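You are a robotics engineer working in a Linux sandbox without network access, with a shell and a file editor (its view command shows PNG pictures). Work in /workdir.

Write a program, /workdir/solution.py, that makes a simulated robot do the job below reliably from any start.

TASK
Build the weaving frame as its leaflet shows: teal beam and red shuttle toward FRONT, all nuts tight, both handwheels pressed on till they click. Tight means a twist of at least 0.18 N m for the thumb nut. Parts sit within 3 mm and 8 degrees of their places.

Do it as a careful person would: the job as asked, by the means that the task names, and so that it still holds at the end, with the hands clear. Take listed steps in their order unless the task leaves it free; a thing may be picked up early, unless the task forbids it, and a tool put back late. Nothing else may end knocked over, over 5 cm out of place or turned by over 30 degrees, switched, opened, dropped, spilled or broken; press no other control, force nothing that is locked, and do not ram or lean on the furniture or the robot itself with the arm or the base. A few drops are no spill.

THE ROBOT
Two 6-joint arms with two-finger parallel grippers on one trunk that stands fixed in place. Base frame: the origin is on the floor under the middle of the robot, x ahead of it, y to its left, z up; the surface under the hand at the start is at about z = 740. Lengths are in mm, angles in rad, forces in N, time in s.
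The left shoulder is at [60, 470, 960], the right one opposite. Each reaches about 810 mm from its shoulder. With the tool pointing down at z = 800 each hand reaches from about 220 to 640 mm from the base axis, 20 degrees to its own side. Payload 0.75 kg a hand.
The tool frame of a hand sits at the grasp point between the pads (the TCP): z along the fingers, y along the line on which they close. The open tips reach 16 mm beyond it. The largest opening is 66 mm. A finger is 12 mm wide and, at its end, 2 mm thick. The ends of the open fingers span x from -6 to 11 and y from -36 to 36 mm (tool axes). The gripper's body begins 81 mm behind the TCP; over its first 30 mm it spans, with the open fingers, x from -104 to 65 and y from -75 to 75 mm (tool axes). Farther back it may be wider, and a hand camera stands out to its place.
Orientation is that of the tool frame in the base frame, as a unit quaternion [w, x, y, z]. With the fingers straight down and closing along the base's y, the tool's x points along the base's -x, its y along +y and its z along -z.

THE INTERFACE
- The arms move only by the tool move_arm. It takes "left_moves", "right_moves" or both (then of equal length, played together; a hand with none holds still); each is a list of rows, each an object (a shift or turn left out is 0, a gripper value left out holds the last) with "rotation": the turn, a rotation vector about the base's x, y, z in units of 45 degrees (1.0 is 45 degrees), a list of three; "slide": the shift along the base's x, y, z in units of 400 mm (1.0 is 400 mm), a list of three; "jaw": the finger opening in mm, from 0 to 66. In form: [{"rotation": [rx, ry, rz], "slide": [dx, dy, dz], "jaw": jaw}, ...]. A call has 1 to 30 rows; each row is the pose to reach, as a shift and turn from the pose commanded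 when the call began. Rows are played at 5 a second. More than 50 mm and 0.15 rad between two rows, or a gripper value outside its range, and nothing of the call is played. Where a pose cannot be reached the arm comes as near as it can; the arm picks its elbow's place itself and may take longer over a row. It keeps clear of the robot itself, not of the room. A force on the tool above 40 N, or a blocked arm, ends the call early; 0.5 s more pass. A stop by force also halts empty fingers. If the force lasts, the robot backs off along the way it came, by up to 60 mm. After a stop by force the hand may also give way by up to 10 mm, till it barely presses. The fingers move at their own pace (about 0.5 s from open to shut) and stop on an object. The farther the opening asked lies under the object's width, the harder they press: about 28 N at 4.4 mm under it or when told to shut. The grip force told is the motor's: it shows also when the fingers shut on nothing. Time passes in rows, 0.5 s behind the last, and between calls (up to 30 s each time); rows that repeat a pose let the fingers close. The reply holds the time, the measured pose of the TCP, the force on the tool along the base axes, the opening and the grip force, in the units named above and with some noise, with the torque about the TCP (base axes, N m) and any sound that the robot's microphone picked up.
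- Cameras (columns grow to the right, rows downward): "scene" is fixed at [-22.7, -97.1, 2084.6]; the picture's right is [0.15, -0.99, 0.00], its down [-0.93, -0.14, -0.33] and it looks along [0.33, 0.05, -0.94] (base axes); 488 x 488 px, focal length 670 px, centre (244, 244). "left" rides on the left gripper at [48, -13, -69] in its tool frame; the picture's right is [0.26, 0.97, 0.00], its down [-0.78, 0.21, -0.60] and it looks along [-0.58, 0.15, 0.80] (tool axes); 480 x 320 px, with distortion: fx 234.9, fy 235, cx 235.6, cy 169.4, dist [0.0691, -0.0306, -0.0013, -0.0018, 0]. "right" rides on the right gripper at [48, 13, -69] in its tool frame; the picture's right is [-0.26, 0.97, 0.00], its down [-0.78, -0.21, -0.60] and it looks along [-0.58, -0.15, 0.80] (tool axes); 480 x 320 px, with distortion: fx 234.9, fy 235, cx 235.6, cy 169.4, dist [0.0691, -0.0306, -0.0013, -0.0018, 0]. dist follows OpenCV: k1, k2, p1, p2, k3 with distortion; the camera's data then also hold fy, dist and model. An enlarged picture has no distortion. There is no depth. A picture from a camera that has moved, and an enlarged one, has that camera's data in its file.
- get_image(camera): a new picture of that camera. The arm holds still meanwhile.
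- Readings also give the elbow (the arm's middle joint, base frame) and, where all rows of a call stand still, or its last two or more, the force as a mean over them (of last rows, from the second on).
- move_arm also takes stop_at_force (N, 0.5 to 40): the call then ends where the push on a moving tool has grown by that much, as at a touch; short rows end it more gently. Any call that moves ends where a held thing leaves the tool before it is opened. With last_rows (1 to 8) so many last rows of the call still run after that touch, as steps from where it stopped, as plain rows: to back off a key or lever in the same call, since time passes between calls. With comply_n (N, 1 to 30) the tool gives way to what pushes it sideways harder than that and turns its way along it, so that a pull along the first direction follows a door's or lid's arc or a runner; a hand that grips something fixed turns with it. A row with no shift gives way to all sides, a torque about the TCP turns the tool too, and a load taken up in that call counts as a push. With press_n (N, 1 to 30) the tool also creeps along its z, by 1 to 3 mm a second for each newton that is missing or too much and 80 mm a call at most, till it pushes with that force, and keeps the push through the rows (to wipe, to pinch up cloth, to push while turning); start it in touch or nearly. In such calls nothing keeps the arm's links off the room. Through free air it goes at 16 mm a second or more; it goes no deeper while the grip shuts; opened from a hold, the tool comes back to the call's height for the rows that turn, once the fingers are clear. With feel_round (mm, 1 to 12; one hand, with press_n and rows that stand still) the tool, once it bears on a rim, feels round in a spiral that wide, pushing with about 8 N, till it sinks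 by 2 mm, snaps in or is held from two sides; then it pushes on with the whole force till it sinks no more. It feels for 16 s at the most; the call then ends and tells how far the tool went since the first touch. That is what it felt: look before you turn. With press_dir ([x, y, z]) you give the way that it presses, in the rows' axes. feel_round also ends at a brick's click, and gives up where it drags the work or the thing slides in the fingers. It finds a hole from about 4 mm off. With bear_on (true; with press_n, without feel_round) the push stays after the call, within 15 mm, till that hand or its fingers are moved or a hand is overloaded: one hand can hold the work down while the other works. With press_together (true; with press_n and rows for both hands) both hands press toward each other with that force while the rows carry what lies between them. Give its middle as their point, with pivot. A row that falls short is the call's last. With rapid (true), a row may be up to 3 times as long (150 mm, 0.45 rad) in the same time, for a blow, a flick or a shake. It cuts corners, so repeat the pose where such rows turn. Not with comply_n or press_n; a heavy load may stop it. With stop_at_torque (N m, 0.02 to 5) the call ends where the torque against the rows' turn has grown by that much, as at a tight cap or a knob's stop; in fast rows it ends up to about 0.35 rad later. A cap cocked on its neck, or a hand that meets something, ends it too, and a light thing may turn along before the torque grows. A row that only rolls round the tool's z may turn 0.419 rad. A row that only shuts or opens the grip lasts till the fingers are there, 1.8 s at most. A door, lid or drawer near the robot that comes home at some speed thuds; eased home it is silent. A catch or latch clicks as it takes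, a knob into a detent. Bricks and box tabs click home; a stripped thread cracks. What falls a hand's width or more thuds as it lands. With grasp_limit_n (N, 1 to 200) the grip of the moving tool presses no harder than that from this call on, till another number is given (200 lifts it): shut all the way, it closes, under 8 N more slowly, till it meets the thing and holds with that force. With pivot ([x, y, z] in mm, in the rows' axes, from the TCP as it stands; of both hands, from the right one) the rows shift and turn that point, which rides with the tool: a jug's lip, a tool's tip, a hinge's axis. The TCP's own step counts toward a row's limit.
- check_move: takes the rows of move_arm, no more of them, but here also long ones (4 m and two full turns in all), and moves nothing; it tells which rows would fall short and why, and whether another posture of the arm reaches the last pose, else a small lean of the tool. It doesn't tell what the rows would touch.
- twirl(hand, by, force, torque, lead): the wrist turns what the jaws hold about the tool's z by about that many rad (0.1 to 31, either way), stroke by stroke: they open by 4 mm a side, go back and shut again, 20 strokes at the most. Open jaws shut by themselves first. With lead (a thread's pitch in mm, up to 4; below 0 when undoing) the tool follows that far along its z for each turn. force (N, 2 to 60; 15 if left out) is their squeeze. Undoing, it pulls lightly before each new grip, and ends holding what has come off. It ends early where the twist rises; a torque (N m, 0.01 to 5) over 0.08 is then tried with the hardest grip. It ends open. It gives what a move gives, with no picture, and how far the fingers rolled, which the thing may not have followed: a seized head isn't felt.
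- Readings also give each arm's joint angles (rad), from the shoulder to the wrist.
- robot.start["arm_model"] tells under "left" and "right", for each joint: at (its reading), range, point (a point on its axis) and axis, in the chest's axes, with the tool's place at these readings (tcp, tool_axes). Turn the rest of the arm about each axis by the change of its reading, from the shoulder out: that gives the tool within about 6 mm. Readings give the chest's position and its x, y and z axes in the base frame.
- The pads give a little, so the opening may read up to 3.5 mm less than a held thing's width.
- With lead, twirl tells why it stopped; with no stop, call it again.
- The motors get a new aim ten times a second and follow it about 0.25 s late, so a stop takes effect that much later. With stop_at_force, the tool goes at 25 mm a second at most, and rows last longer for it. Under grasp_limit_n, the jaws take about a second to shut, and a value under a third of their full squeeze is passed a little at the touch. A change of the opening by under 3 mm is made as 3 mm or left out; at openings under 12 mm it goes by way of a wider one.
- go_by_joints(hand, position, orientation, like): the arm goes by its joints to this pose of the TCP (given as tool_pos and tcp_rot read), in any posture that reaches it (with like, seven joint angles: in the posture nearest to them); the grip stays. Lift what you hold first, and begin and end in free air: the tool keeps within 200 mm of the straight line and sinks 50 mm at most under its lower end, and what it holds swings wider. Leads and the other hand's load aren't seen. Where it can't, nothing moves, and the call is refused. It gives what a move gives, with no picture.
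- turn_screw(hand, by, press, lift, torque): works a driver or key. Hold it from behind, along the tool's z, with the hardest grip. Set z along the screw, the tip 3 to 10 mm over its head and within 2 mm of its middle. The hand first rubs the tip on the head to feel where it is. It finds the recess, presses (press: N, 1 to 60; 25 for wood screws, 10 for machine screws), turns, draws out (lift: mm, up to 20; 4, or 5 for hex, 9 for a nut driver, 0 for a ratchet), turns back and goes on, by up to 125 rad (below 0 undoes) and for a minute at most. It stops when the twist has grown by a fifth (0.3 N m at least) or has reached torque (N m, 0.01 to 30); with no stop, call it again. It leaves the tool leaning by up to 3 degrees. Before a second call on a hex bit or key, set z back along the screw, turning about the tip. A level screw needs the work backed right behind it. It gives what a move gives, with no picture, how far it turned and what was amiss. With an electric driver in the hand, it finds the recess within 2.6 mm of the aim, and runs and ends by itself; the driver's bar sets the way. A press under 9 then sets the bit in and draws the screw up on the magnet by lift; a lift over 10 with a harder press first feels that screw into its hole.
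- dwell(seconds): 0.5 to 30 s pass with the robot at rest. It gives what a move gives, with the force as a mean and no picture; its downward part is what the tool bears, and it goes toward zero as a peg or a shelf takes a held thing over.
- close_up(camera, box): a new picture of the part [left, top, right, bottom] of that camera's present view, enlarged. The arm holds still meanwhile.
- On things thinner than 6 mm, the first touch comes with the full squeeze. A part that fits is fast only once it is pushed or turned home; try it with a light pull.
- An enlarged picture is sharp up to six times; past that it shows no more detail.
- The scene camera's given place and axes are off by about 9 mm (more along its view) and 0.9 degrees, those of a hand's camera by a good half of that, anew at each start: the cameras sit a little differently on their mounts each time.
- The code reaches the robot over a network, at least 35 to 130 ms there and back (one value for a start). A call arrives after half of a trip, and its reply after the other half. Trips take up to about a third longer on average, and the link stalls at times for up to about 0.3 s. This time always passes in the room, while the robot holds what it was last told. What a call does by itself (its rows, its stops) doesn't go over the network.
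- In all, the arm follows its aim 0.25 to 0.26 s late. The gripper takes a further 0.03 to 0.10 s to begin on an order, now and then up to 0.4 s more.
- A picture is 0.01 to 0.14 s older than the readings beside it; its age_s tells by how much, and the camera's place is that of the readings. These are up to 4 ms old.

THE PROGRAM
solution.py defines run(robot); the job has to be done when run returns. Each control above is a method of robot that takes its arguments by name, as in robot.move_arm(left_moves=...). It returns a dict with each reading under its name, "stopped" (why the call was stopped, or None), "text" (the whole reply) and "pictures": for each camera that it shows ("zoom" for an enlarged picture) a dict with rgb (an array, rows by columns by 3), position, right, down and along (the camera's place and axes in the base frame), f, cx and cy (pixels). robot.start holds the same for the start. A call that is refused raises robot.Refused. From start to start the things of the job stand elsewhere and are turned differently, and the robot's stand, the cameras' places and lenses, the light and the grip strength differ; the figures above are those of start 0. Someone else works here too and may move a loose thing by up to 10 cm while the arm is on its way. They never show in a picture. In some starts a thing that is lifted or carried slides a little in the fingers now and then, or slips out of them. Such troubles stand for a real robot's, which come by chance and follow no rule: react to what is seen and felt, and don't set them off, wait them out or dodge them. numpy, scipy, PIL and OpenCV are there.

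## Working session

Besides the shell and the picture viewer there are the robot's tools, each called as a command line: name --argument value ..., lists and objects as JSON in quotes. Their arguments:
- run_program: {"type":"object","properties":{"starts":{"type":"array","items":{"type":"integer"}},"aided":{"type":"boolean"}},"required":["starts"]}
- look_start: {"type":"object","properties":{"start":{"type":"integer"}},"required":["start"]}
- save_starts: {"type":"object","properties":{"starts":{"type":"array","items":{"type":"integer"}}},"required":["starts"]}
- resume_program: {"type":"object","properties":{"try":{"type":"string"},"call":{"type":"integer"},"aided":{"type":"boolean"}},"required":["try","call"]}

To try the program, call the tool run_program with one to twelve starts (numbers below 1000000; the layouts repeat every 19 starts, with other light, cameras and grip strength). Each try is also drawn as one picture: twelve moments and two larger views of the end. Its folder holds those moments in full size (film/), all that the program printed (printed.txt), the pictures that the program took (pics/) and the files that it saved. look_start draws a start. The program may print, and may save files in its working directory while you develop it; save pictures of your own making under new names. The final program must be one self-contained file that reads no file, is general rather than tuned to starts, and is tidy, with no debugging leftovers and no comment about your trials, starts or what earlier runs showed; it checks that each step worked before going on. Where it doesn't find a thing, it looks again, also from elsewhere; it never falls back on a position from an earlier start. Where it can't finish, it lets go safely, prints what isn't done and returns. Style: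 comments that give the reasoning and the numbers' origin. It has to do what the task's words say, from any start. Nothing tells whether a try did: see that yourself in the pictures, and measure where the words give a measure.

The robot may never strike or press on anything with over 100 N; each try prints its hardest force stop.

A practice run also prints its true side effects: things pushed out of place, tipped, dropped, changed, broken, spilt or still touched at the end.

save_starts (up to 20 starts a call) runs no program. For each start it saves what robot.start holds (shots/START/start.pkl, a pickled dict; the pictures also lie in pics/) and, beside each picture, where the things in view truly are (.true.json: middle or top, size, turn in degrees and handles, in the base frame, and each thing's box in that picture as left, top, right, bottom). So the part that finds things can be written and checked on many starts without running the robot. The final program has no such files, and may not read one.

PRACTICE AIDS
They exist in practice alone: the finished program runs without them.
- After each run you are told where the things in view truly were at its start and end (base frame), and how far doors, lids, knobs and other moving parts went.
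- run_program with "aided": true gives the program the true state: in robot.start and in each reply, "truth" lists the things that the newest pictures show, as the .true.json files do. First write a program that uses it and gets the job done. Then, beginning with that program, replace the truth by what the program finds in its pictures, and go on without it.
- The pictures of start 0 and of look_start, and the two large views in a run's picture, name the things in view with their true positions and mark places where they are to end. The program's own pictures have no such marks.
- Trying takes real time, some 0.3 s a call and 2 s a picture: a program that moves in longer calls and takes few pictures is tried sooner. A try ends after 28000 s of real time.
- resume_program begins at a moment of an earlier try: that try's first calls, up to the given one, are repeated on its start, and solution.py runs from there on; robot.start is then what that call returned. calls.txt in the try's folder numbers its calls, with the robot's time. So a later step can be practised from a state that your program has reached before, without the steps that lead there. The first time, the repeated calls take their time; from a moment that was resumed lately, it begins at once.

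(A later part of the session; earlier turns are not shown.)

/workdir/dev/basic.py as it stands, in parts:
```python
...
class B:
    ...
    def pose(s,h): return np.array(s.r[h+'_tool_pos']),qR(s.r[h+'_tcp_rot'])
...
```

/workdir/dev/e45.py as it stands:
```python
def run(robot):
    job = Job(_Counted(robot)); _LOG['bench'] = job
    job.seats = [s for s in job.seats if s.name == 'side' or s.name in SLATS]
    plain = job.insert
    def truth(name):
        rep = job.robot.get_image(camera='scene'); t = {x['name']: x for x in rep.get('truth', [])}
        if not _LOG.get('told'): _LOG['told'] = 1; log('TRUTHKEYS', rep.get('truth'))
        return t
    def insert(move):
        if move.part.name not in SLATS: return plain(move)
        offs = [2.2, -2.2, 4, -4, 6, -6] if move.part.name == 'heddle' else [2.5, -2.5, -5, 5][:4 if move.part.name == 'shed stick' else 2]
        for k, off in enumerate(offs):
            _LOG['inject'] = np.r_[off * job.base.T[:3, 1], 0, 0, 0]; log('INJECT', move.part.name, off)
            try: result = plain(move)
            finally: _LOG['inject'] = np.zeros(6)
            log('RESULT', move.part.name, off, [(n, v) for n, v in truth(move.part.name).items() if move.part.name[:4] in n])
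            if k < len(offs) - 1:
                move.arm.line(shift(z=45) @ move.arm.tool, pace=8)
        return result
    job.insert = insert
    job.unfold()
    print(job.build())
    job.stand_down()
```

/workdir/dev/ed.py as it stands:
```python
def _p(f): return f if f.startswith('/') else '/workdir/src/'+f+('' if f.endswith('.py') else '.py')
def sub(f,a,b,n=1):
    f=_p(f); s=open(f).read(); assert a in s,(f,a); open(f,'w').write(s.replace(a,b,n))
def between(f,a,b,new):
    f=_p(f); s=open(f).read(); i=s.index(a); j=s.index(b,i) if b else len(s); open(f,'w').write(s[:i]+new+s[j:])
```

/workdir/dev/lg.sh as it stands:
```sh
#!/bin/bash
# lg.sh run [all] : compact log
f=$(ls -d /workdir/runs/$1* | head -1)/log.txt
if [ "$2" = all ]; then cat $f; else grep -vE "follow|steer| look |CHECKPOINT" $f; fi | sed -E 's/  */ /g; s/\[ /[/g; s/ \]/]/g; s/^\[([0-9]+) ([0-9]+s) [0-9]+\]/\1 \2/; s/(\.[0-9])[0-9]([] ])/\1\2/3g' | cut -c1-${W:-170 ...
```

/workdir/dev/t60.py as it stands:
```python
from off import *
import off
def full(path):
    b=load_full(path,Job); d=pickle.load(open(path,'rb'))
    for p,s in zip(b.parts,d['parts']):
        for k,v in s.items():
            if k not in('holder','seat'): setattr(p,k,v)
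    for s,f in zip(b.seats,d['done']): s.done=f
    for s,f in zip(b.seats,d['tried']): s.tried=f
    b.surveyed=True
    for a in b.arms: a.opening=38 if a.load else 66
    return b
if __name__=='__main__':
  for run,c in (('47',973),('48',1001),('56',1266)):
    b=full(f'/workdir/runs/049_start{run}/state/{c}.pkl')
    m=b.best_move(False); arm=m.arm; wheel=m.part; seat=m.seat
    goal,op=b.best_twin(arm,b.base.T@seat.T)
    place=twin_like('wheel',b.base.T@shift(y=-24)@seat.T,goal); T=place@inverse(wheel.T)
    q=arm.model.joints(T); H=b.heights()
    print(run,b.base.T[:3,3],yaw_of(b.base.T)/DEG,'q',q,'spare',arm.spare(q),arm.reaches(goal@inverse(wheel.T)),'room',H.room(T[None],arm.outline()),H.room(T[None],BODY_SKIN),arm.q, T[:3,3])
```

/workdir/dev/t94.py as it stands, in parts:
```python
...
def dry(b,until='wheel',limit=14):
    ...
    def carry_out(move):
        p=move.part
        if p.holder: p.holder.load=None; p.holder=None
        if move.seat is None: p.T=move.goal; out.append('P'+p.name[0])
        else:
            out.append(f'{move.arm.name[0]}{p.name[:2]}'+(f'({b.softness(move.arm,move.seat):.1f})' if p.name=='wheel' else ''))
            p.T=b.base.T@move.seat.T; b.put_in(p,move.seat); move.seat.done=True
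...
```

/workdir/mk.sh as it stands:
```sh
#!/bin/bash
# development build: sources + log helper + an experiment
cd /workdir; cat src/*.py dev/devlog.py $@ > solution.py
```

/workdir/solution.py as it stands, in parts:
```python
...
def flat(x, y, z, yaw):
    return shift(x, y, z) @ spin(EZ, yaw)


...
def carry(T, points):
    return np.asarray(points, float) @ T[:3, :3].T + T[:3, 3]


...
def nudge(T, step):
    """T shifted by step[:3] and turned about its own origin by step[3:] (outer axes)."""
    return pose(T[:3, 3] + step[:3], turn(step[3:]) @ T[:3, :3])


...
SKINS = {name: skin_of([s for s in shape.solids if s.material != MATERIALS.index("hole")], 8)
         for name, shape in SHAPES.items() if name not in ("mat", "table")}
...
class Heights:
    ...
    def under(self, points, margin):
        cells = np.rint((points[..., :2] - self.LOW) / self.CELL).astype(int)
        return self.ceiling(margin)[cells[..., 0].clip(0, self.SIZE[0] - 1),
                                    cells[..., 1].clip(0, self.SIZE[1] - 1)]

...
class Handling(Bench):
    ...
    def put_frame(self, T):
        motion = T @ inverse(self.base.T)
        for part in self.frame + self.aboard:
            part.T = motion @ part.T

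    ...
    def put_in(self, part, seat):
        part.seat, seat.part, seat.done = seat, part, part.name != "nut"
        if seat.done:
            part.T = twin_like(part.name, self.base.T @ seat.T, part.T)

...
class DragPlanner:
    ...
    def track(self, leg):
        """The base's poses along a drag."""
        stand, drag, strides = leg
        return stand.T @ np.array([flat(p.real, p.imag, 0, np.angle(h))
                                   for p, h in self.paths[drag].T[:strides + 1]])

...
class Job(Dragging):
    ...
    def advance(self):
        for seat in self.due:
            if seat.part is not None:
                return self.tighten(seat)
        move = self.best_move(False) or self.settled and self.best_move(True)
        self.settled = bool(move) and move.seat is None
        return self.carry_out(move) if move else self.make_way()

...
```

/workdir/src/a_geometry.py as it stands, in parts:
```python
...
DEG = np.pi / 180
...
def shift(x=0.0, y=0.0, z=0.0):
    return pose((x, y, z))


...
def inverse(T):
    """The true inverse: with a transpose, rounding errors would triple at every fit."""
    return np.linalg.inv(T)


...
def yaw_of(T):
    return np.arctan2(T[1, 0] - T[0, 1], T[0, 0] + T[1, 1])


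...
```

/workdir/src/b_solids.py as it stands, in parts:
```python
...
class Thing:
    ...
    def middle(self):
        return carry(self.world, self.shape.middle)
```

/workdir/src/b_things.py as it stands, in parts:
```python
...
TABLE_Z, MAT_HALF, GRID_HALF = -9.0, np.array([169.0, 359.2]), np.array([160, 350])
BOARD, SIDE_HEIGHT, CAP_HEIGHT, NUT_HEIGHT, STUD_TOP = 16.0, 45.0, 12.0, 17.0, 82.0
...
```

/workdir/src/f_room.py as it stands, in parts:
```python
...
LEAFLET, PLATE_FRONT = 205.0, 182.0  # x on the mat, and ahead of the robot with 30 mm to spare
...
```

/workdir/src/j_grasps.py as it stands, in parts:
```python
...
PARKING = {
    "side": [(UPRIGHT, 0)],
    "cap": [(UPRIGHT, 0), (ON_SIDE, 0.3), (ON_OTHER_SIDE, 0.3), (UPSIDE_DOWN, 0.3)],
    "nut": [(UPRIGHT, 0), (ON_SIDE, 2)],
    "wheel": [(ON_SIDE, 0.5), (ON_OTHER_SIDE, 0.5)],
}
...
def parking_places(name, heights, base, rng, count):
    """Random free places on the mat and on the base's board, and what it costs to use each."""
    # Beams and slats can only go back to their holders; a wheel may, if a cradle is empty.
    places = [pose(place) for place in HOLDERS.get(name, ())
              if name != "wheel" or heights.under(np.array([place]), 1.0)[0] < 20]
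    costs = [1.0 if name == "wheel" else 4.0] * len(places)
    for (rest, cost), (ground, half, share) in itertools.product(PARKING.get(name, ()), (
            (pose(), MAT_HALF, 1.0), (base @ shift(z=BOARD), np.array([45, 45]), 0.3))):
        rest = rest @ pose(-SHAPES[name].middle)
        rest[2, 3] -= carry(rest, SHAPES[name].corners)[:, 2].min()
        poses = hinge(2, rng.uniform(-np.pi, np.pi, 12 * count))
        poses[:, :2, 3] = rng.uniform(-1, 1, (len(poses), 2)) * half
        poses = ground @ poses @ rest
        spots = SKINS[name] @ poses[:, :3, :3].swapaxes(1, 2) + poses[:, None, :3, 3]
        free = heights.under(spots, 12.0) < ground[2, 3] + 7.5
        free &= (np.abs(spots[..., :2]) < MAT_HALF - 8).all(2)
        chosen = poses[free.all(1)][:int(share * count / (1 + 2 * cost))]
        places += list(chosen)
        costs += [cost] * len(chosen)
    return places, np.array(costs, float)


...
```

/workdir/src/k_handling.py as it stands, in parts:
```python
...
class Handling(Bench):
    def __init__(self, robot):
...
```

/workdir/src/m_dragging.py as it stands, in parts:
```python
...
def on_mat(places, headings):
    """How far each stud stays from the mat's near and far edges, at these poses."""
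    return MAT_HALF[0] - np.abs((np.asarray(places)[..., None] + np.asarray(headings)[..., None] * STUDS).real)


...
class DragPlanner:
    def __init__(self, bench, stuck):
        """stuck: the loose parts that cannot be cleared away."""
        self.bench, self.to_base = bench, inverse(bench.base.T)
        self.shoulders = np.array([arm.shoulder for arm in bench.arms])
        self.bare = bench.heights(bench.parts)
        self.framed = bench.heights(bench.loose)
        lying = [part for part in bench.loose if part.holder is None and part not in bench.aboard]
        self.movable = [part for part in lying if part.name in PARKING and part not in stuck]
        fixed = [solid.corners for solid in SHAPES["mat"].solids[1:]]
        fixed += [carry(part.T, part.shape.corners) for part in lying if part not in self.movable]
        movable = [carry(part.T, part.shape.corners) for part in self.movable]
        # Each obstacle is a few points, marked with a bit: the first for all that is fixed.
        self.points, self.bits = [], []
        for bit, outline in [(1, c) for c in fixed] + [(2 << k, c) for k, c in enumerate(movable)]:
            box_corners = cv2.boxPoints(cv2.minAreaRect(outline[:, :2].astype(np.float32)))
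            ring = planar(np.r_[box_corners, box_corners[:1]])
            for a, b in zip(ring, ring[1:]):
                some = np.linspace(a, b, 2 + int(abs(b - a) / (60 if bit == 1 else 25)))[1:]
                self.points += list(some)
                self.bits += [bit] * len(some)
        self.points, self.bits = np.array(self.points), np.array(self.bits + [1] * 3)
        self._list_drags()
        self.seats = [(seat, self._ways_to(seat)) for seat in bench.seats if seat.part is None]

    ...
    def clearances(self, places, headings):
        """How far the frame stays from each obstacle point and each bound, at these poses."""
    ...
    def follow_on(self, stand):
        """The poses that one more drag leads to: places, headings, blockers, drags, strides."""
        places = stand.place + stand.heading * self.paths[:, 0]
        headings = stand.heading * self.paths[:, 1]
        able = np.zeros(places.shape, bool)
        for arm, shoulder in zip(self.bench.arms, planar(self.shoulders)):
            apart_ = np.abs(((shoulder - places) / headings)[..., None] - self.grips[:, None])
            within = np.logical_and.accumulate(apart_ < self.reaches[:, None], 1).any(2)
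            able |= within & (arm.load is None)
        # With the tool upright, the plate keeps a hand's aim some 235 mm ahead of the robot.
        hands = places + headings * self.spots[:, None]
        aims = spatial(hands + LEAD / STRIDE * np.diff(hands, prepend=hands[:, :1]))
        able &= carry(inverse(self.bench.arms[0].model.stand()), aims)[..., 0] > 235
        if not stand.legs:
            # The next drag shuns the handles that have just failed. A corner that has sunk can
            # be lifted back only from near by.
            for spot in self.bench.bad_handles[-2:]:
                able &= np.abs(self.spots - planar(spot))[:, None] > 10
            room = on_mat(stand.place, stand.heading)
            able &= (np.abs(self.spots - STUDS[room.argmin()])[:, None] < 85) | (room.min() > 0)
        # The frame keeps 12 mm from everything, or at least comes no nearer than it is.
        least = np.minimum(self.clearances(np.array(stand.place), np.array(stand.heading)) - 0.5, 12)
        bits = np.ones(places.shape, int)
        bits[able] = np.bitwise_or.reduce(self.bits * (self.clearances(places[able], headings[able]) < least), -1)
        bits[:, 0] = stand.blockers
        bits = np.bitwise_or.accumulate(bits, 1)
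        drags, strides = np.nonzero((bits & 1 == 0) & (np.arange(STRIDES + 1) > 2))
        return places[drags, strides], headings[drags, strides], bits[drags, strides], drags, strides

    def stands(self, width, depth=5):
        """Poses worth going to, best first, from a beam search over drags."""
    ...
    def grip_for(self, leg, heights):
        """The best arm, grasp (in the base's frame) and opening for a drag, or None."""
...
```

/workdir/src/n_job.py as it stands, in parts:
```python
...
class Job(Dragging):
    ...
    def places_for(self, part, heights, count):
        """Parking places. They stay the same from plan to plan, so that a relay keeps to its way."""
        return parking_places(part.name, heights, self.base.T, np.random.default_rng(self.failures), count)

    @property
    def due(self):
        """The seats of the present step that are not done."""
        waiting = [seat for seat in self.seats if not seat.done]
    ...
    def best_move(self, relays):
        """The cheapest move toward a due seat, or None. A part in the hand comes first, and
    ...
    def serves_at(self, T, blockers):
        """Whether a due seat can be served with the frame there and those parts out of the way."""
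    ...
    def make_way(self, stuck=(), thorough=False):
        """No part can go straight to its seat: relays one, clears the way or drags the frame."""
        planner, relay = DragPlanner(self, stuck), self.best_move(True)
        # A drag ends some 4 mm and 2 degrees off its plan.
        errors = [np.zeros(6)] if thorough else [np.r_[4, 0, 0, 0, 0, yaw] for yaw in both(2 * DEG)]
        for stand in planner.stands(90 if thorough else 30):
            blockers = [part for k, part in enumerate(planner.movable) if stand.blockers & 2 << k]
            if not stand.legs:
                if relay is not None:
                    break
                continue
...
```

```bash
cd /workdir/dev; cat /tmp/dryA.txt | awk '/062_start91/{f=1} f' | cut -c1-200 | head -40; W=150 ./lg.sh 062_start95 | grep "PLAN\|MOVE" | head -40; diff src_bak5/m_dragging.py ../src/m_dragging.py | head -60
```

```text
062_start91 lsi lsi rte Pn Pn Pn D rcr lca lca lca lca lnu lnu D lnu lnu rwh(0.1) rwh(1.2) D rhe rsh rsh 0 [17s]
PLAN [(15, 63, -25), (-41, -3, -56), (-28, 20, -66), (-79, 34, -86)] ['nut', 'nut', 'cap'] 39.51
PLAN [(15, 63, -25), (-41, -3, -56), (-28, 20, -66), (-79, 34, -86)] ['nut', 'cap'] 42.01
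PLAN [(15, 90, -35), (-46, 37, -63), (-69, 11, -81)] ['side', 'cap'] 43.75
PLAN [(15, 63, -25), (-41, -3, -56), (-28, 20, -66), (-79, 34, -86)] [] 47.01
062_start95 lsi Pn Pn Pc D lsi rte rcr lca lca lca !no way to bring the cap to its place 1 [115s]
PLAN [(-62, 26, 100), (-85, 60, 90)] ['nut', 'nut'] 46.82
PLAN [(-62, 26, 100), (-85, 60, 90)] ['nut'] 49.32
PLAN [(-67, 40, 91), (-82, 64, 90)] [] 51.69
PLAN [(-82, 64, 90)] [] 30.19
PLAN [(-52, -10, 74)] [] 16.28
PLAN [(-10, 52, 38), (-59, -6, 3)] [] 9.98
PLAN [(-59, -6, 3)] [] 12.03
062_start96 lsi Pn Pn D lsi rte rcr lca lca lca D Pc Pc rca lnu lnu rnu D Pn rnu rwh(2.6) D D rwh(2.9) rhe rsh rsh 0 [46s]
PLAN [(-7, 36, 40), (-62, 36, 80), (-84, 51, 90)] ['nut', 'nut'] 43.82
PLAN [(2, 79, -15), (-32, 15, -41), (-25, 41, -51), (-85, 20, -90)] ['nut'] 42.76
PLAN [(-7, 36, 40), (-36, 42, 55), (-78, 1, 94)] [] 43.42
PLAN [(-58, 7, 79), (-80, 22, 89)] [] 46.76
PLAN [(-83, 24, 90)] [] 26.76
PLAN [(-22, 3, 51), (21, 79, 10), (-42, 85, -20)] [] 18.91
PLAN [(21, 79, 10), (-42, 85, -20)] [] 21.28
PLAN [(-42, 85, -20)] [] 19.41
062_start98 lsi Pn Pn D D lsi rte rcr lca lca lca D Pc Pc rca lnu lnu D D lnu D lnu rwh(0.8) rwh(1.7) rhe rsh rsh 0 [14s]
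65 119s MOVE side left 2.32 to [0. 70.] lean [0.26 0. -0.9]
93 163s PLAN [(-37, -34, -9), (-13, 15, -42), (-59, 8, -59), (-36, 20, -64), (-88, 33, -84)] ['nut', 'nut'] 40.45
93 163s MOVE nut left 2.18 to [-99.13 335.1 0.0] lean [0.2 0. -0.9]
114 200s PLAN [(-37, -34, -9), (-13, 15, -42), (-59, 8, -59), (-36, 20, -64), (-88, 33, -84)] ['nut'] 42.96
114 200s MOVE nut left 2.18 to [-140.01 337.0 0.0] lean [0.2 0. -0.9]
131 222s PLAN [(-37, -34, -9), (-13, 15, -42), (-59, 8, -59), (-48, 25, -67), (-82, 14, -80)] [] 45.62
164 261s PLAN [(-47, 40, -36)] [] 31.35
195 299s MOVE side left 2.18 to [0. -70.] lean [0.26 0. -0.9]
242 365s MOVE teal beam right 2.41 to [-66. 0.] lean [0. 0.26 -0.9]
287 428s MOVE cream beam right 2.45 to [66. 0.] lean [0. 0.26 -0.9]
324 471s MOVE cap left 2.18 to [-95. -70.] lean [0.26 0. -0.9]
366 542s MOVE cap left 2.67 to [-95. 70.] lean [0. 0. -1.]
399 575s MOVE cap left 3.29 to [95. 70.] lean [-0.5 0. -0.87]
443 627s PLAN [(-34, 41, -48), (-88, 17, -84)] [] 28.64
463 649s PLAN [(-86, 16, -82)] [] 30.66
492 686s MOVE cap left 2.8 to [95. -70.] lean [-0.5 0. -0.87]
538 746s MOVE nut left 2.28 to [-95. -70.] lean [0. 0. -1.]
630 907s MOVE nut left 2.29 to [-95. 70.] lean [0. 0. -1.]
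717 1065s MOVE nut left 4.63 to [-108. 33.75 15.5] lean [0. 0. -1.]
746 1104s MOVE nut right 2.35 to [95. -70.] lean [0. 0. -1.]
861 1284s MOVE nut left 4.52 to [-80.41 6.6 15.8] lean [0.2 0. -0.9]
882 1316s MOVE nut right 2.33 to [95. 70.] lean [0. 0. -1.]
973 1471s MOVE wheel right 3.81 to [-66. -89.] lean [0. 0.26 -0.9]
1012 1543s MOVE wheel right 4.17 to [66. -89.] lean [0. 0.26 -0.9]
1043 1613s MOVE wheel right 4.38 to [66. -89.] lean [0. 0.26 -0.9]
1073 1672s MOVE heddle right 2.47 to [0. 0.] lean [0. -0.5 -0.87]
1155 1787s MOVE shuttle right 3.41 to [-30. 0.] lean [0. -0.26 -0.9]
1264 1898s MOVE shed stick right 3.54 to [30. 0.] lean [0. 0. -1.]
14a15,17
> # A corner sinks once its stud is over the mat's edge, and then it catches on the way back.
> STUDS = np.array([complex(*corner) for corner in CORNERS])
> CAUGHT = 22.0  # N; a free drag reads 17 at the most, and at 23 the mat comes along
26a30,34
> def on_mat(places, headings):
>     """How far each stud stays from the mat's near and far edges, at these poses."""
>     return MAT_HALF[0] - np.abs((np.asarray(places)[..., None] + np.asarray(headings)[..., None] * STUDS).real)
> 
> 
86,87d93
<                 for spot in self.bench.bad_handles[-2:]:
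<                     cost[np.linalg.norm(carry(self.to_base @ tools[0], PINCH) - spot) < 10] = np.inf
156,157d161
<         studs = (places[..., None] + headings[..., None] * planar(np.array(CORNERS))).real
<         # The arms' plate, the leaflet, and the mat's edges, which the studs must not pass.
159c163
<         bounds = [corners.min(-1) - plate, LEAFLET - corners.max(-1), MAT_HALF[0] + 12 - np.abs(studs).max(-1)]
---
>         bounds = [corners.min(-1) - plate, LEAFLET - corners.max(-1), on_mat(places, headings).min(-1)]
174a179,185
>         if not stand.legs:
>             # The next drag shuns the handles that have just failed. A corner that has sunk can
>             # be lifted back only from near by.
>             for spot in self.bench.bad_handles[-2:]:
>                 able &= np.abs(self.spots - planar(spot))[:, None] > 10
>             room = on_mat(stand.place, stand.heading)
>             able &= (np.abs(self.spots - STUDS[room.argmin()])[:, None] < 85) | (room.min() > 0)
257d267
<         self.bad_handles.pop()
270,272c280,282
<             pried = arm.opening > width + 2 or np.linalg.norm(arm.force) > 28
<             log('   drag', nearest, step[[0, 1, 5]] * [1, 1, 1e3], arm.force, arm.torque[2], arm.opening)  #DEV
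<             if pried or np.linalg.norm(step[:2]) < 3:
---
>             pull, T = np.linalg.norm(arm.force[:2]), hand() @ inverse(held)
>             log('   drag', nearest, step[[0, 1, 5]] * [1, 1, 1e3], arm.force, arm.torque[2], arm.opening, misses[0, 2])  #DEV
>             if arm.opening > width + 2 or pull > CAUGHT or np.linalg.norm(step[:2]) < 3:
274c284,288
<             step[2] = np.clip(0.4 * arm.force[2] - 0.4, -2, 2)  # neither lift it nor press it down
---
>             # It is neither lifted nor pressed down, unless it sticks at the mat's edge.
>             if pull > 15 and on_mat(planar(T[:3, 3]), np.exp(1j * yaw_of(T))).min() < 8 and misses[0, 2] > -5:
>                 step = 0.25 * step + (0, 0, 4, 0, 0, 0)
>             else:
>                 step[2] = np.clip(0.4 * arm.force[2] - 0.4, -2, 2)
286a301,304
>         missing, whole = (apart(self.base.shape, T, track[-1]) for T in (self.base.T, track[0]))
>         if missing > max(0.6 * whole, 20):
>             raise Trouble("the frame does not follow the hand")
>         self.bad_handles.clear()
```

```bash
cd /workdir/dev; cat > t98.py <<'E'
from t94 import *
d='/workdir/runs/062_start95'
c=sorted(int(os.path.basename(f)[:-4]) for f in glob.glob(d+'/state/*.pkl'))[0]
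b=full(f'{d}/state/{c}.pkl'); print(dry(b,None,11))
pl=DragPlanner(b,())
print([(p.name,p.middle.round()) for p in b.loose])
t=time.time(); S=pl.stands(90); print(len(S),time.time()-t)
for stand in S[:25]:
    blockers = [part for k, part in enumerate(pl.movable) if stand.blockers & 2 << k]
    heights = b.heights(b.frame + b.aboard + blockers)
    grips = [pl.grip_for(leg, heights) for leg in stand.legs]
    print([(round(t[-1, 0, 3]), round(t[-1, 1, 3]), round(yaw_of(t[-1]) / DEG)) for t in map(pl.track,stand.legs)],[p.name for p in blockers],round(stand.score,1),[g is not None for g in grips], None not in grips and b.serves_at(stand.T,blockers),flush=True)
E
timeout 550 python t98.py;  cat /tmp/dryA.txt | grep -v ^PLAN
```

```text
PLAN [(15, 63, -25), (-41, -3, -56), (-28, 20, -66), (-79, 34, -86)] ['nut', 'nut', 'cap'] 39.51
PLAN [(15, 63, -25), (-41, -3, -56), (-28, 20, -66), (-79, 34, -86)] ['nut', 'cap'] 42.01
PLAN [(15, 90, -35), (-46, 37, -63), (-69, 11, -81)] ['side', 'cap'] 43.75
PLAN [(15, 63, -25), (-41, -3, -56), (-28, 20, -66), (-79, 34, -86)] [] 47.01
lsi Pn Pn Pc D lsi rte rcr lca lca lca
[('heddle', array([ 148., -245.,   47.])), ('shuttle', array([ -75., -245.,   24.])), ('shed stick', array([ -28., -245.,   24.])), ('wheel', array([-134., -150.,   23.])), ('wheel', array([-134., -220.,   23.])), ('nut', array([-99., 335.,   9.])), ('nut', array([-125.,  270.,    8.])), ('nut', array([-140.,  337.,    9.])), ('nut', array([-125.,  208.,    9.])), ('cap', array([-29.,  72.,  26.]))]
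451 4.659379482269287
[(-1, 111, -59), (-78, 28, -87)] [] 26.7 [True, True] False
[(-6, 116, -51), (-72, 39, -89)] [] 26.1 [True, True] False
[(-1, 111, -59), (-76, 43, -96), (-83, 32, -88)] [] 25.0 [True, True, True] False
[(-1, 111, -59), (-76, 43, -96), (-85, 29, -90)] [] 25.0 [True, True, True] False
[(7, -2, -49), (-62, 47, -82), (-77, 12, -84)] [] 25.0 [False, True, True] False
[(-5, 110, -48), (-61, 33, -83), (-78, 42, -89)] [] 24.6 [True, True, True] False
[(-5, 110, -48), (-61, 33, -83), (-84, 45, -90)] [] 24.5 [True, True, True] False
[(-30, 98, -51), (-36, 35, -81), (-60, 16, -83)] [] 24.3 [False, True, True] False
[(-1, 111, -59), (-76, 43, -96)] [] 24.2 [True, True] False
[(-43, 119, -63), (-73, 9, -87)] ['nut'] 23.9 [False, True] False
[(-43, 119, -63), (-74, 17, -90)] ['nut'] 23.8 [False, True] False
[(-1, 111, -59), (-78, 28, -87), (-62, 38, -92)] [] 23.4 [True, True, True] False
[(-1, 111, -59), (-78, 28, -87), (-62, 40, -79), (-80, 37, -86)] [] 23.1 [True, True, True, True] False
[(-1, 111, -59), (-37, 62, -74), (-67, 54, -77), (-84, 11, -88)] [] 23.0 [True, True, True, True] False
[(7, -2, -49), (-62, 47, -82), (-77, 12, -84), (-79, 38, -87)] [] 23.0 [False, True, True, True] False
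[(-1, 111, -59), (-78, 28, -87), (-62, 6, -81), (-86, 4, -90)] [] 22.9 [True, True, True, True] False
[(7, -2, -49), (-61, 54, -90), (-62, 32, -96), (-84, 21, -91)] [] 22.9 [False, True, True, True] False
[(-1, 111, -59), (-78, 28, -87), (-62, 6, -81), (-85, 40, -91)] [] 22.6 [True, True, True, True] False
[(-1, 111, -59), (-78, 28, -87), (-77, 2, -90), (-61, 13, -82)] [] 22.3 [True, True, True, True] False
[(7, -2, -49), (-62, 47, -82), (-77, 69, -88), (-62, 43, -91)] [] 21.4 [False, True, True, True] False
[(-1, 111, -59), (-78, 28, -87), (-77, 2, -90), (-61, 13, -82), (-85, 24, -89)] [] 21.0 [True, True, True, True, True] False
[(7, -2, -49), (-62, 47, -82), (-77, 12, -84), (-62, 24, -77), (-77, 12, -84)] [] 21.0 [False, True, True, True, True] False
[(-1, 111, -59), (-76, 43, -96), (-83, 32, -88), (-62, 46, -83), (-85, 31, -90)] [] 21.0 [True, True, True, True, True] False
[(7, -2, -49), (-62, 47, -82), (-77, 12, -84), (-63, 14, -76), (-86, 11, -90)] [] 20.9 [False, True, True, True, True] False
[(7, -2, -49), (-62, 47, -82), (-77, 12, -84), (-63, 14, -76), (-85, 43, -89)] [] 20.7 [False, True, True, True, True] False
062_start89 rsi D Ps rsi rte rcr lca Pn Pn Pn rca D lca D D Pc Pc Pc rca lnu rnu rnu Pn lnu rwh(2.2) rwh(3.7) rhe rsh rsh 0 [23s]
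062_start91 lsi lsi rte Pn Pn Pn D rcr lca lca lca lca lnu lnu D lnu lnu rwh(0.1) rwh(1.2) D rhe rsh rsh 0 [17s]
062_start95 lsi Pn Pn Pc D lsi rte rcr lca lca lca !no way to bring the cap to its place 1 [115s]
062_start96 lsi Pn Pn D lsi rte rcr lca lca lca D Pc Pc rca lnu lnu rnu D Pn rnu rwh(2.6) D D rwh(2.9) rhe rsh rsh 0 [46s]
062_start98 lsi Pn Pn D D lsi rte rcr lca lca lca D Pc Pc rca lnu lnu D D lnu D lnu rwh(0.8) rwh(1.7) rhe rsh rsh 0 [14s]
060_start87 lsi Pn Pn D lsi rte rcr lca lca lca D D D lca lnu lnu rnu Pn rnu rwh(2.2) rwh(3.7) rhe rsh rsh 0 [11s]
062_start88 lsi lsi rte rcr lca lca Pn Pn Pn D lca D Pc Pc Pc lca lnu lnu lnu lnu rwh(2.7) rwh(1.5) rhe D rsh rsh 0 [12s]
062_start90 lsi lsi rte rcr lca lca lca Pn Pn Pn D lca lnu lnu lnu D Pn rnu rwh(1.5) rwh(0.6) rhe rsh rsh 0 [11s]
```

```bash
cd /workdir/dev; pkill -f t97.py; cat > /tmp/x.py <<'E'
from ed import *
sub('m_dragging','''    def __init__(self, bench, stuck):
        """stuck: the loose parts that cannot be cleared away."""
        self.bench, self.to_base = bench, inverse(bench.base.T)
''','''    def __init__(self, bench, stuck, inset):
        """stuck: the loose parts that cannot be cleared away. inset: how far the studs are to
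        stay inside the mat's edges."""
        self.bench, self.to_base, self.inset = bench, inverse(bench.base.T), inset
''')
sub('m_dragging','''        bounds = [corners.min(-1) - plate, LEAFLET - corners.max(-1), on_mat(places, headings).min(-1)]
''','''        bounds = [corners.min(-1) - plate, LEAFLET - corners.max(-1),
                  on_mat(places, headings).min(-1) + BERTH - self.inset]
''')
sub('m_dragging','''        # The frame keeps 12 mm from everything, or at least comes no nearer than it is.
        least = np.minimum(self.clearances(np.array(stand.place), np.array(stand.heading)) - 0.5, 12)''',
'''        # Where the frame has less than its berth already, it at least comes no nearer.
        least = np.minimum(self.clearances(np.array(stand.place), np.array(stand.heading)) - 0.5, BERTH)''')
sub('m_dragging','''# A corner sinks once''','''BERTH = 12.0  # what the frame keeps from everything: three times a drag's usual miss
# A corner sinks once''')
sub('n_job','DragPlanner(self, stuck), self.best_move(True)','DragPlanner(self, stuck, 1 if thorough else BERTH), self.best_move(True)')
sub('n_job','''        """Parking places. They stay the same from plan to plan, so that a relay keeps to its way."""
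        return parking_places(part.name, heights, self.base.T, np.random.default_rng(self.failures), count)
''','''        """Parking places. They stay the same from plan to plan, so that a relay keeps to its way.
        The base's board serves only if nothing will be built round the part meanwhile."""
        due = [seat.name for seat in self.due]
        board = self.base.T if part.name in due and due != ["side", "side"] else None
        return parking_places(part.name, heights, board, np.random.default_rng(self.failures), count)
''')
sub('j_grasps','''    """Random free places on the mat and on the base's board, and what it costs to use each."""''','''    """Random free places on the mat, and on the base's board if its pose is given, and what it
    costs to use each."""''')
sub('j_grasps','''    for (rest, cost), (ground, half, share) in itertools.product(PARKING.get(name, ()), (
            (pose(), MAT_HALF, 1.0), (base @ shift(z=BOARD), np.array([45, 45]), 0.3))):
''','''    grounds = [(pose(), MAT_HALF, 1.0)] + ([] if base is None else [(base @ shift(z=BOARD), 45, 0.3)])
    for (rest, cost), (ground, half, share) in itertools.product(PARKING.get(name, ()), grounds):
''')
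E
PYTHONPATH=. python /tmp/x.py; cat > t97.py <<'E'
# dry run of the whole plan from the first complete checkpoint
from t94 import *
import t94, core
def quiet(*a,**k): pass
Job.make_way.__globals__['log']=quiet
for d in sys.argv[1:]:
    d='/workdir/runs/'+d
    for c in sorted(int(os.path.basename(f)[:-4]) for f in glob.glob(d+'/state/*.pkl')):
        b=full(f'{d}/state/{c}.pkl'); t=time.time()
        if all(p.T is not None for p in b.parts): break
    print(d[-11:],dry(b,None,70),len(b.due),f'[{time.time()-t:.0f}s]',flush=True)
E
cd ../runs; A=$(ls -d 062_start*); B=$(ls -d 060_start*); cd ../dev; (timeout 560 python t97.py $A > /tmp/dryA.txt 2>&1 &) ; timeout 560 python t97.py $B > /tmp/dryB.txt 2>&1; sleep 20; cat /tmp/dryA.txt /tmp/dryB.txt
```

```text
062_start88 lsi lsi rte rcr lca lca Pn Pn Pn D lca D Pc Pc Pc lca lnu lnu lnu lnu rwh(2.7) rwh(1.5) rhe D rsh rsh 0 [16s]
062_start89 rsi D Ps rsi rte rcr lca Pn Pn Pn rca D lca D D Pc Pc Pc rca lnu rnu rnu Pn lnu rwh(2.2) rwh(3.7) rhe rsh rsh 0 [23s]
062_start90 lsi lsi rte rcr lca lca lca Pn Pn Pn D lca lnu lnu lnu D Pn rnu rwh(1.5) rwh(0.6) rhe rsh rsh 0 [11s]
062_start91 lsi lsi rte Pn Pn Pn D rcr lca lca lca lca lnu lnu D lnu lnu rwh(0.1) rwh(1.2) D rhe rsh rsh 0 [16s]
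062_start92 lsi lsi rte rcr lca lca lca Pn Pn Pn D D D Pc rca lnu lnu lnu lnu rwh(2.7) rwh(1.5) rhe D rsh rsh 0 [16s]
062_start93 lsi Pn D Ps rsi rte rcr lca lca Pc lca Pc Pc lca rnu lnu lnu rnu rwh(1.5) rwh(2.7) rhe rsh rsh 0 [10s]
062_start94 rsi lsi rte rcr lca lca Pn D lca Pc rca lnu rnu rnu rnu rwh(0.4) rwh(0.2) rhe rsh rsh 0 [7s]
060_start76 lsi Pn Pn D D lsi rte rcr lca lca D lca D Pc rca lnu lnu Pn rnu Pn rnu rwh(1.9) rwh(3.3) rhe rsh rsh 0 [22s]
060_start77 lsi Pn Pn D lsi rte rcr lca lca lca D Pc Pc rca lnu lnu D D lnu D lnu rwh(2.0) rwh(1.0) rhe rsh rsh 0 [16s]
060_start78 lsi Pn Pn Ps rsi rte rcr lca lca lca D lca lnu lnu rnu D Pn lnu rwh(2.7) rwh(1.5) rhe rsh rsh 0 [11s]
060_start79 lsi Pn Pn D D lsi rte rcr lca lca lca D Pc lca lnu rnu lnu Pn rnu D rwh(3.6) D D rwh(2.8) rhe rsh rsh 0 [22s]
060_start80 lsi Pn D Ps rsi rte rcr lca lca lca Pc lca lnu rnu rnu lnu rwh(2.7) rwh(1.5) rhe rsh rsh 0 [7s]
060_start81 lsi lsi rte rcr lca lca lca Pn Pn D D D Pc Pc lca lnu lnu D lnu D lnu rwh(3.6) D rwh(2.4) rhe rsh rsh 0 [19s]
Traceback (most recent call last):
  File "/workdir/dev/t97.py", line 11, in <module>
    print(d[-11:],dry(b,None,70),len(b.due),f'[{time.time()-t:.0f}s]',flush=True)
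                  ~~~^^^^^^^^^^^
  File "/workdir/dev/t94.py", line 17, in dry
    try: b.advance()
         ~~~~~~~~~^^
  File "/workdir/src/n_job.py", line 131, in advance
    return self.carry_out(move) if move else self.make_way()
                                             ~~~~~~~~~~~~~^^
  File "/workdir/src/n_job.py", line 95, in make_way
    planner, relay = DragPlanner(self, stuck, 1 if thorough else BERTH), self.best_move(True)
                     ~~~~~~~~~~~^^^^^^^^^^^^^^^^^^^^^^^^^^^^^^^^^^^^^^^
  File "/workdir/src/m_dragging.py", line 68, in __init__
    movable = [carry(part.T, part.shape.corners) for part in self.movable]
               ~~~~~^^^^^^^^^^^^^^^^^^^^^^^^^^^^
  File "/workdir/src/a_geometry.py", line 53, in carry
    return np.asarray(points, float) @ T[:3, :3].T + T[:3, 3]
                                       ~^^^^^^^^
TypeError: 'NoneType' object is not subscriptable
```

```bash
cd /workdir/dev; timeout 400 python t97.py 060_start83 060_start84 060_start85 060_start86 060_start87 061_start82 > /tmp/dryB.txt 2>&1; tail -n +8 /tmp/dryA.txt; cat /tmp/dryB.txt
```

```text
062_start95 lsi Pn Pn D Pc D lsi rte rcr lca lca lca D Pc rca lnu lnu Pn rnu Pn rnu rwh(2.2) rwh(3.7) rhe rsh rsh 0 [21s]
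062_start96 lsi Pn Pn D lsi rte rcr lca lca lca D Pc Pc rca lnu lnu rnu D Pn rnu rwh(2.6) D D rwh(2.9) rhe rsh rsh 0 [58s]
062_start97 lsi Pn Pn D D lsi rte rcr lca lca lca lca lnu lnu rnu D Pn lnu rwh(2.7) D Pw lwh(3.3) rhe rsh rsh 0 [32s]
062_start98 lsi Pn Pn D D lsi rte rcr lca lca lca D Pc Pc rca lnu lnu D D lnu D lnu rwh(0.8) rwh(1.7) rhe rsh rsh 0 [17s]
060_start83 lsi lsi rcr rte lca lca lca Pn Pn Pn D lca lnu lnu lnu D D lnu rwh(3.5) D rwh(2.9) rhe rsh rsh 0 [18s]
060_start84 lsi lsi rte rcr lca lca lca Pn D Pc Pc lca rnu lnu lnu Pn rnu rwh(0.8) rwh(1.7) rhe rsh rsh 0 [8s]
060_start85 lsi lsi rcr Pn D rte lca lca lca lca lnu lnu Pn rnu Pn rnu D rwh(2.2) D D rwh(2.7) rhe rsh rsh 0 [23s]
060_start86 lsi Pn Pn D D lsi rte rcr lca lca D Pc Pc rca Pc Pc Pc lca lnu lnu rnu Pn rnu rwh(2.2) D rwh(3.5) rhe rsh rsh 0 [24s]
060_start87 lsi Pn Pn D lsi rte rcr lca lca lca D D D lca lnu lnu rnu Pn rnu rwh(2.2) rwh(3.7) rhe rsh rsh 0 [14s]
061_start82 lsi rsi rte rcr lca Pn Pn D lca D lca Pn D Pc lca lnu lnu rnu Pn rnu rwh(2.3) rwh(3.8) rhe rsh rsh 0 [17s]
```

```bash
cd /workdir/dev; cat > t99.py <<'E'
# Monte Carlo dry runs of the planner, with a mover and imprecise drags
from t60 import *
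import time
def quiet(*a,**k): pass
Job.make_way.__globals__['log']=quiet
RUNS=sorted(glob.glob('/workdir/runs/062_start*')+glob.glob('/workdir/runs/060_start*'))
def first(d):
    for c in sorted(int(os.path.basename(f)[:-4]) for f in glob.glob(d+'/state/*.pkl')):
        b=full(f'{d}/state/{c}.pkl')
        if all(p.T is not None for p in b.parts): return b
def trial(seed,stop=None):
    rng=np.random.default_rng(seed); b=None
    while b is None: d=RUNS[rng.integers(len(RUNS))]; b=first(d)
    out=[]
    def jig(mm,deg):
        T=b.base.T; b.put_frame(flat(T[0,3]+rng.normal()*mm,T[1,3]+rng.normal()*mm,0,yaw_of(T)+rng.normal()*deg*DEG))
    def drag(arm,grasp,opening,track): b.put_frame(track[-1]); jig(2.5,1.2); out.append('D')
    def carry_out(move):
        p=move.part
        if move.seat is None: p.T=move.goal; out.append('P'+p.name[0])
        else:
            out.append(f'{move.arm.name[0]}{p.name[:2]}')
            p.T=b.base.T@move.seat.T; b.put_in(p,move.seat); move.seat.done=True
            if p.name in('nut','wheel'): jig(3,1.2)
    def mover():
        cand=[p for p in b.loose if p.name in('cap','nut','side')]
        if not cand: return
        p=cand[rng.integers(len(cand))]; H=b.heights([p])
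        for _ in range(40):
            a=rng.uniform(0,7); T=shift(*rng.uniform(30,100)*np.array([np.cos(a),np.sin(a)]))@nudge(p.T,np.r_[0,0,0,0,0,rng.normal()*.3])
            pts=carry(T,SKINS[p.name]); T=shift(z=-pts[:,2].min())@T
            if (H.under(pts,2.0)<7.5).all() and (np.abs(pts[:,:2])<MAT_HALF).all() and H.under(pts,2.0).max()<1+7.5: p.T=T; out.append('~'+p.name[0]); return
    b.drag=drag; b.carry_out=carry_out
    fails=0
    for k in range(90):
        if not b.due or k==stop: break
        if rng.random()<0.12: mover()
        try: b.advance()
        except Trouble as e:
            out.append('!'+str(e)); b.failures+=1; fails+=1
            if fails>=3: break
    return b,d,out
if __name__=='__main__':
    for seed in range(int(sys.argv[1]),int(sys.argv[2])):
        t=time.time(); b,d,out=trial(seed)
        print(seed,d[-11:],'OK' if not b.due else 'FAIL',len(out),f'[{time.time()-t:.0f}s]',' '.join(out),flush=True)
E
(nice -n 19 timeout 7000 python t99.py 0 150 > /tmp/mc0.txt 2>&1 &); cd ..; ./mk.sh dev/e45.py; python -m py_compile solution.py && echo ok
```

```text
ok
```

run_program --starts '[92,95,88,89]' --aided true

```text
start 92: the program crashed; ended at 2683 s after 2209 calls; force stops 0; side effects: none; picture: runs/063_start92/film.png
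truly, at the start (base frame, mm): frame base middle [465.0, 20.0, 790.0], turned -90.0 degrees; frame side middle [470.0, 175.0, 771.0], turned -91.0 degrees; frame side middle [470.0, 237.0, 771.0], turned -89.0 degrees; teal cloth beam middle [457.0, -232.0, 771.0], turned 0.0 degrees; cream warp beam middle [523.0, -232.0, 771.0], turned 0.0 degrees; bearing cap middle [556.0, 391.0, 747.0], turned -89.0 degrees; bearing cap middle [399.0, 408.0, 750.0], turned 82.0 degrees; bearing cap middle [523.0, 313.0, 759.0], turned 97.0 degrees; bearing cap middle [607.0, 316.0, 754.0], turned -106.0 degrees; heddle middle [578.0, -225.0, 796.0], turned -90.0 degrees; shed stick middle [402.0, -225.0, 773.0], turned -90.0 degrees; red stick shuttle middle [355.0, -225.0, 773.0], turned -90.0 degrees; handwheel middle [296.0, -130.0, 772.0], turned -161.0 degrees; handwheel middle [296.0, -200.0, 772.0], turned -161.0 degrees; thumb nut middle [305.0, 290.0, 757.0], turned -90.0 degrees; thumb nut middle [305.0, 228.0, 757.0], turned -90.0 degrees
truly, at the end (base frame, mm): frame base middle [416.0, 2.0, 790.0], turned -142.0 degrees; frame side middle [473.0, 44.0, 787.0], turned 38.0 degrees; frame side middle [361.0, -41.0, 787.0], turned -142.0 degrees; teal cloth beam middle [458.0, -231.0, 771.0], turned 0.0 degrees; cream warp beam middle [524.0, -231.0, 771.0], turned 0.0 degrees; bearing cap middle [556.0, 391.0, 747.0], turned -89.0 degrees; bearing cap middle [399.0, 408.0, 750.0], turned 82.0 degrees; bearing cap middle [522.0, 315.0, 756.0], turned 92.0 degrees; bearing cap middle [607.0, 317.0, 754.0], turned -107.0 degrees; heddle middle [417.0, 1.0, 816.0], turned -143.0 degrees; shed stick middle [435.0, -23.0, 806.0], turned -143.0 degrees; red stick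 shuttle middle [399.0, 25.0, 806.0], turned 37.0 degrees; handwheel middle [297.0, -130.0, 773.0], turned 146.0 degrees; thumb nut middle [306.0, 290.0, 757.0], turned -90.0 degrees; thumb nut middle [306.0, 228.0, 757.0], turned -90.0 degrees; thumb nut middle [322.0, 170.0, 757.0], turned 95.0 degrees
Trouble: as it lies in the hand, the heddle cannot be set down as planned.
Trouble: the shed stick has turned too far in the fingers.
Trouble: no free way for the right arm.
Trouble: no free way for the right arm.
Trouble: no free way for the right arm.
Trouble: no free way for the right arm.
Trouble: no free way for the right arm.
Trouble: the shed stick does not sit in its place.
Trouble: as it lies in the hand, the shed stick cannot be set down as planned.
Trouble: the shed stick has turned too far in the fingers.
Trouble: as it lies in the hand, the shed stick cannot be set down as planned.
Trouble: the shed stick does not sit in its place.
Traceback (most recent call last):
  File "solution.py", line 3473, in run
    print(job.build())
          ~~~~~~~~~^^
  File "solution.py", line 3370, in build
    self.advance()
    ~~~~~~~~~~~~^^
  File "solution.py", line 3273, in advance
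    return self.carry_out(move) if move else self.make_way()
           ~~~~~~~~~~~~~~^^^^^^
  File "solution.py", line 3207, in carry_out
    self.fit_in(move)
    ~~~~~~~~~~~^^^^^^
  File "solution.py", line 3218, in fit_in
    self.confirm(witness, move.part, move.seat)
    ~~~~~~~~~~~~^^^^^^^^^^^^^^^^^^^^^^^^^^^^^^^
  File "solution.py", line 2595, in confirm
    view = arm.look()
  File "solution.py", line 1565, in look
    picture = self.shoot() if picture is None else picture
              ~~~~~~~~~~^^
  File "solution.py", line 1560, in shoot
    return self.listen(self.robot.close_up(camera=self.name, box=list(box)))["pictures"]["zoom"]
                       ~~~~~~~~~~~~~~~~~~~^^^^^^^^^^^^^^^^^^^^^^^^^^^^^^^^^
  File "solution.py", line 3425, in f
    if _tm.time()-_T0>_LOG.get('limit',7000): log('OUT OF TIME'); raise RuntimeError('dev time limit')
                                                                  ^^^^^^^^^^^^^^^^^^^^^^^^^^^^^^^^^^^^
RuntimeError: dev time limit

start 95: the program ran to its end; ended at 1393 s after 1113 calls; force stops 0; side effects: none; picture: runs/063_start95/film.png
truly, at the start (base frame, mm): frame base middle [515.0, -30.0, 790.0], turned -90.0 degrees; frame side middle [520.0, 125.0, 771.0], turned -91.0 degrees; frame side middle [520.0, 187.0, 771.0], turned -89.0 degrees; teal cloth beam middle [507.0, -282.0, 771.0], turned 0.0 degrees; cream warp beam middle [573.0, -282.0, 771.0], turned 0.0 degrees; bearing cap middle [462.0, 250.0, 760.0], turned 6.0 degrees; bearing cap middle [563.0, 339.0, 754.0], turned 9.0 degrees; bearing cap middle [549.0, 87.0, 756.0], turned -85.0 degrees; bearing cap middle [611.0, 277.0, 760.0], turned 0.0 degrees; heddle middle [628.0, -275.0, 796.0], turned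 -90.0 degrees; shed stick middle [452.0, -275.0, 773.0], turned -90.0 degrees; red stick shuttle middle [405.0, -275.0, 773.0], turned -90.0 degrees; handwheel middle [346.0, -180.0, 772.0], turned -161.0 degrees; handwheel middle [346.0, -250.0, 772.0], turned -161.0 degrees; thumb nut middle [355.0, 240.0, 757.0], turned -90.0 degrees; thumb nut middle [355.0, 178.0, 757.0], turned -90.0 degrees
truly, at the end (base frame, mm): frame base middle [420.0, -58.0, 790.0], turned -90.0 degrees; frame side middle [418.0, 13.0, 787.0], turned -90.0 degrees; frame side middle [420.0, -129.0, 787.0], turned -89.0 degrees; teal cloth beam middle [507.0, -281.0, 771.0], turned 0.0 degrees; cream warp beam middle [573.0, -281.0, 771.0], turned 0.0 degrees; bearing cap middle [462.0, 250.0, 760.0], turned 6.0 degrees; bearing cap middle [563.0, 340.0, 754.0], turned 9.0 degrees; bearing cap middle [549.0, 87.0, 756.0], turned -85.0 degrees; bearing cap middle [611.0, 277.0, 760.0], turned 0.0 degrees; heddle middle [419.0, -58.0, 816.0], turned -90.0 degrees; shed stick middle [449.0, -56.0, 806.0], turned 90.0 degrees; red stick shuttle middle [389.0, -57.0, 806.0], turned 91.0 degrees; handwheel middle [346.0, -180.0, 772.0], turned -161.0 degrees; handwheel middle [346.0, -250.0, 772.0], turned -161.0 degrees; thumb nut middle [355.0, 240.0, 757.0], turned -90.0 degrees; thumb nut middle [355.0, 178.0, 757.0], turned -90.0 degrees
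Trouble: the right arm does not get the shed stick over its place.
Trouble: no free way for the right arm.
Trouble: the shed stick has turned too far in the fingers.
True

start 88: the program ran to its end; ended at 1505 s after 1162 calls; force stops 0; side effects: none; picture: runs/063_start88/film.png
truly, at the start (base frame, mm): frame base middle [465.0, 20.0, 790.0], turned -90.0 degrees; frame side middle [470.0, 175.0, 771.0], turned -91.0 degrees; frame side middle [470.0, 237.0, 771.0], turned -89.0 degrees; teal cloth beam middle [457.0, -232.0, 771.0], turned 0.0 degrees; cream warp beam middle [523.0, -232.0, 771.0], turned 0.0 degrees; bearing cap middle [361.0, 351.0, 759.0], turned 171.0 degrees; bearing cap middle [494.0, 406.0, 750.0], turned -82.0 degrees; bearing cap middle [473.0, 320.0, 756.0], turned -104.0 degrees; bearing cap middle [581.0, 352.0, 760.0], turned 156.0 degrees; heddle middle [578.0, -225.0, 796.0], turned -90.0 degrees; shed stick middle [402.0, -225.0, 773.0], turned -90.0 degrees; red stick shuttle middle [355.0, -225.0, 773.0], turned -90.0 degrees; handwheel middle [296.0, -130.0, 772.0], turned -161.0 degrees; handwheel middle [296.0, -200.0, 772.0], turned -161.0 degrees; thumb nut middle [306.0, 309.0, 757.0], turned -116.0 degrees; thumb nut middle [305.0, 228.0, 757.0], turned -90.0 degrees
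truly, at the end (base frame, mm): frame base middle [422.0, 1.0, 790.0], turned -102.0 degrees; frame side middle [436.0, 70.0, 787.0], turned 78.0 degrees; frame side middle [407.0, -68.0, 787.0], turned -102.0 degrees; teal cloth beam middle [457.0, -231.0, 771.0], turned 0.0 degrees; cream warp beam middle [523.0, -231.0, 771.0], turned 0.0 degrees; bearing cap middle [359.0, 351.0, 759.0], turned 172.0 degrees; bearing cap middle [494.0, 406.0, 750.0], turned -82.0 degrees; bearing cap middle [473.0, 320.0, 756.0], turned -104.0 degrees; bearing cap middle [581.0, 352.0, 760.0], turned 156.0 degrees; heddle middle [422.0, 0.0, 816.0], turned -102.0 degrees; shed stick middle [451.0, -6.0, 806.0], turned 78.0 degrees; red stick shuttle middle [392.0, 6.0, 806.0], turned 78.0 degrees; handwheel middle [296.0, -130.0, 772.0], turned -161.0 degrees; handwheel middle [296.0, -200.0, 772.0], turned -161.0 degrees; thumb nut middle [306.0, 309.0, 757.0], turned -115.0 degrees; thumb nut middle [305.0, 228.0, 757.0], turned -90.0 degrees
Trouble: no free way for the right arm.
Trouble: no free way for the right arm.
Trouble: no free way for the right arm.
Trouble: the shed stick does not sit in its place.
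Trouble: the left arm was held up on its way.
True

start 89: the program ran to its end; ended at 1020 s after 830 calls; force stops 0; side effects: none; picture: runs/063_start89/film.png
truly, at the start (base frame, mm): frame base middle [515.0, -130.0, 790.0], turned -90.0 degrees; frame side middle [498.0, 12.0, 771.0], turned -96.0 degrees; frame side middle [520.0, 87.0, 771.0], turned -89.0 degrees; teal cloth beam middle [507.0, -382.0, 771.0], turned 0.0 degrees; cream warp beam middle [573.0, -382.0, 771.0], turned 0.0 degrees; bearing cap middle [452.0, 246.0, 747.0], turned 81.0 degrees; bearing cap middle [466.0, 163.0, 759.0], turned 109.0 degrees; bearing cap middle [385.0, 186.0, 756.0], turned -120.0 degrees; bearing cap middle [639.0, 186.0, 758.0], turned -64.0 degrees; heddle middle [628.0, -375.0, 796.0], turned -90.0 degrees; shed stick middle [452.0, -375.0, 773.0], turned -90.0 degrees; red stick shuttle middle [405.0, -375.0, 773.0], turned -90.0 degrees; handwheel middle [346.0, -280.0, 772.0], turned -161.0 degrees; handwheel middle [346.0, -350.0, 772.0], turned -161.0 degrees; thumb nut middle [355.0, 140.0, 757.0], turned -90.0 degrees; thumb nut middle [355.0, 78.0, 757.0], turned -90.0 degrees
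truly, at the end (base frame, mm): frame base middle [516.0, -129.0, 790.0], turned -90.0 degrees; frame side middle [516.0, -59.0, 787.0], turned -90.0 degrees; frame side middle [515.0, -200.0, 787.0], turned -90.0 degrees; teal cloth beam middle [507.0, -381.0, 771.0], turned 0.0 degrees; cream warp beam middle [573.0, -381.0, 771.0], turned 0.0 degrees; bearing cap middle [452.0, 246.0, 747.0], turned 81.0 degrees; bearing cap middle [466.0, 165.0, 759.0], turned 110.0 degrees; bearing cap middle [385.0, 187.0, 756.0], turned -120.0 degrees; bearing cap middle [643.0, 186.0, 755.0], turned -71.0 degrees; heddle middle [516.0, -128.0, 816.0], turned -90.0 degrees; shed stick middle [546.0, -129.0, 806.0], turned 89.0 degrees; red stick shuttle middle [486.0, -130.0, 806.0], turned -90.0 degrees; handwheel middle [346.0, -280.0, 773.0], turned 153.0 degrees; handwheel middle [346.0, -350.0, 773.0], turned 154.0 degrees; thumb nut middle [355.0, 140.0, 757.0], turned -90.0 degrees; thumb nut middle [355.0, 78.0, 757.0], turned -90.0 degrees
True
```

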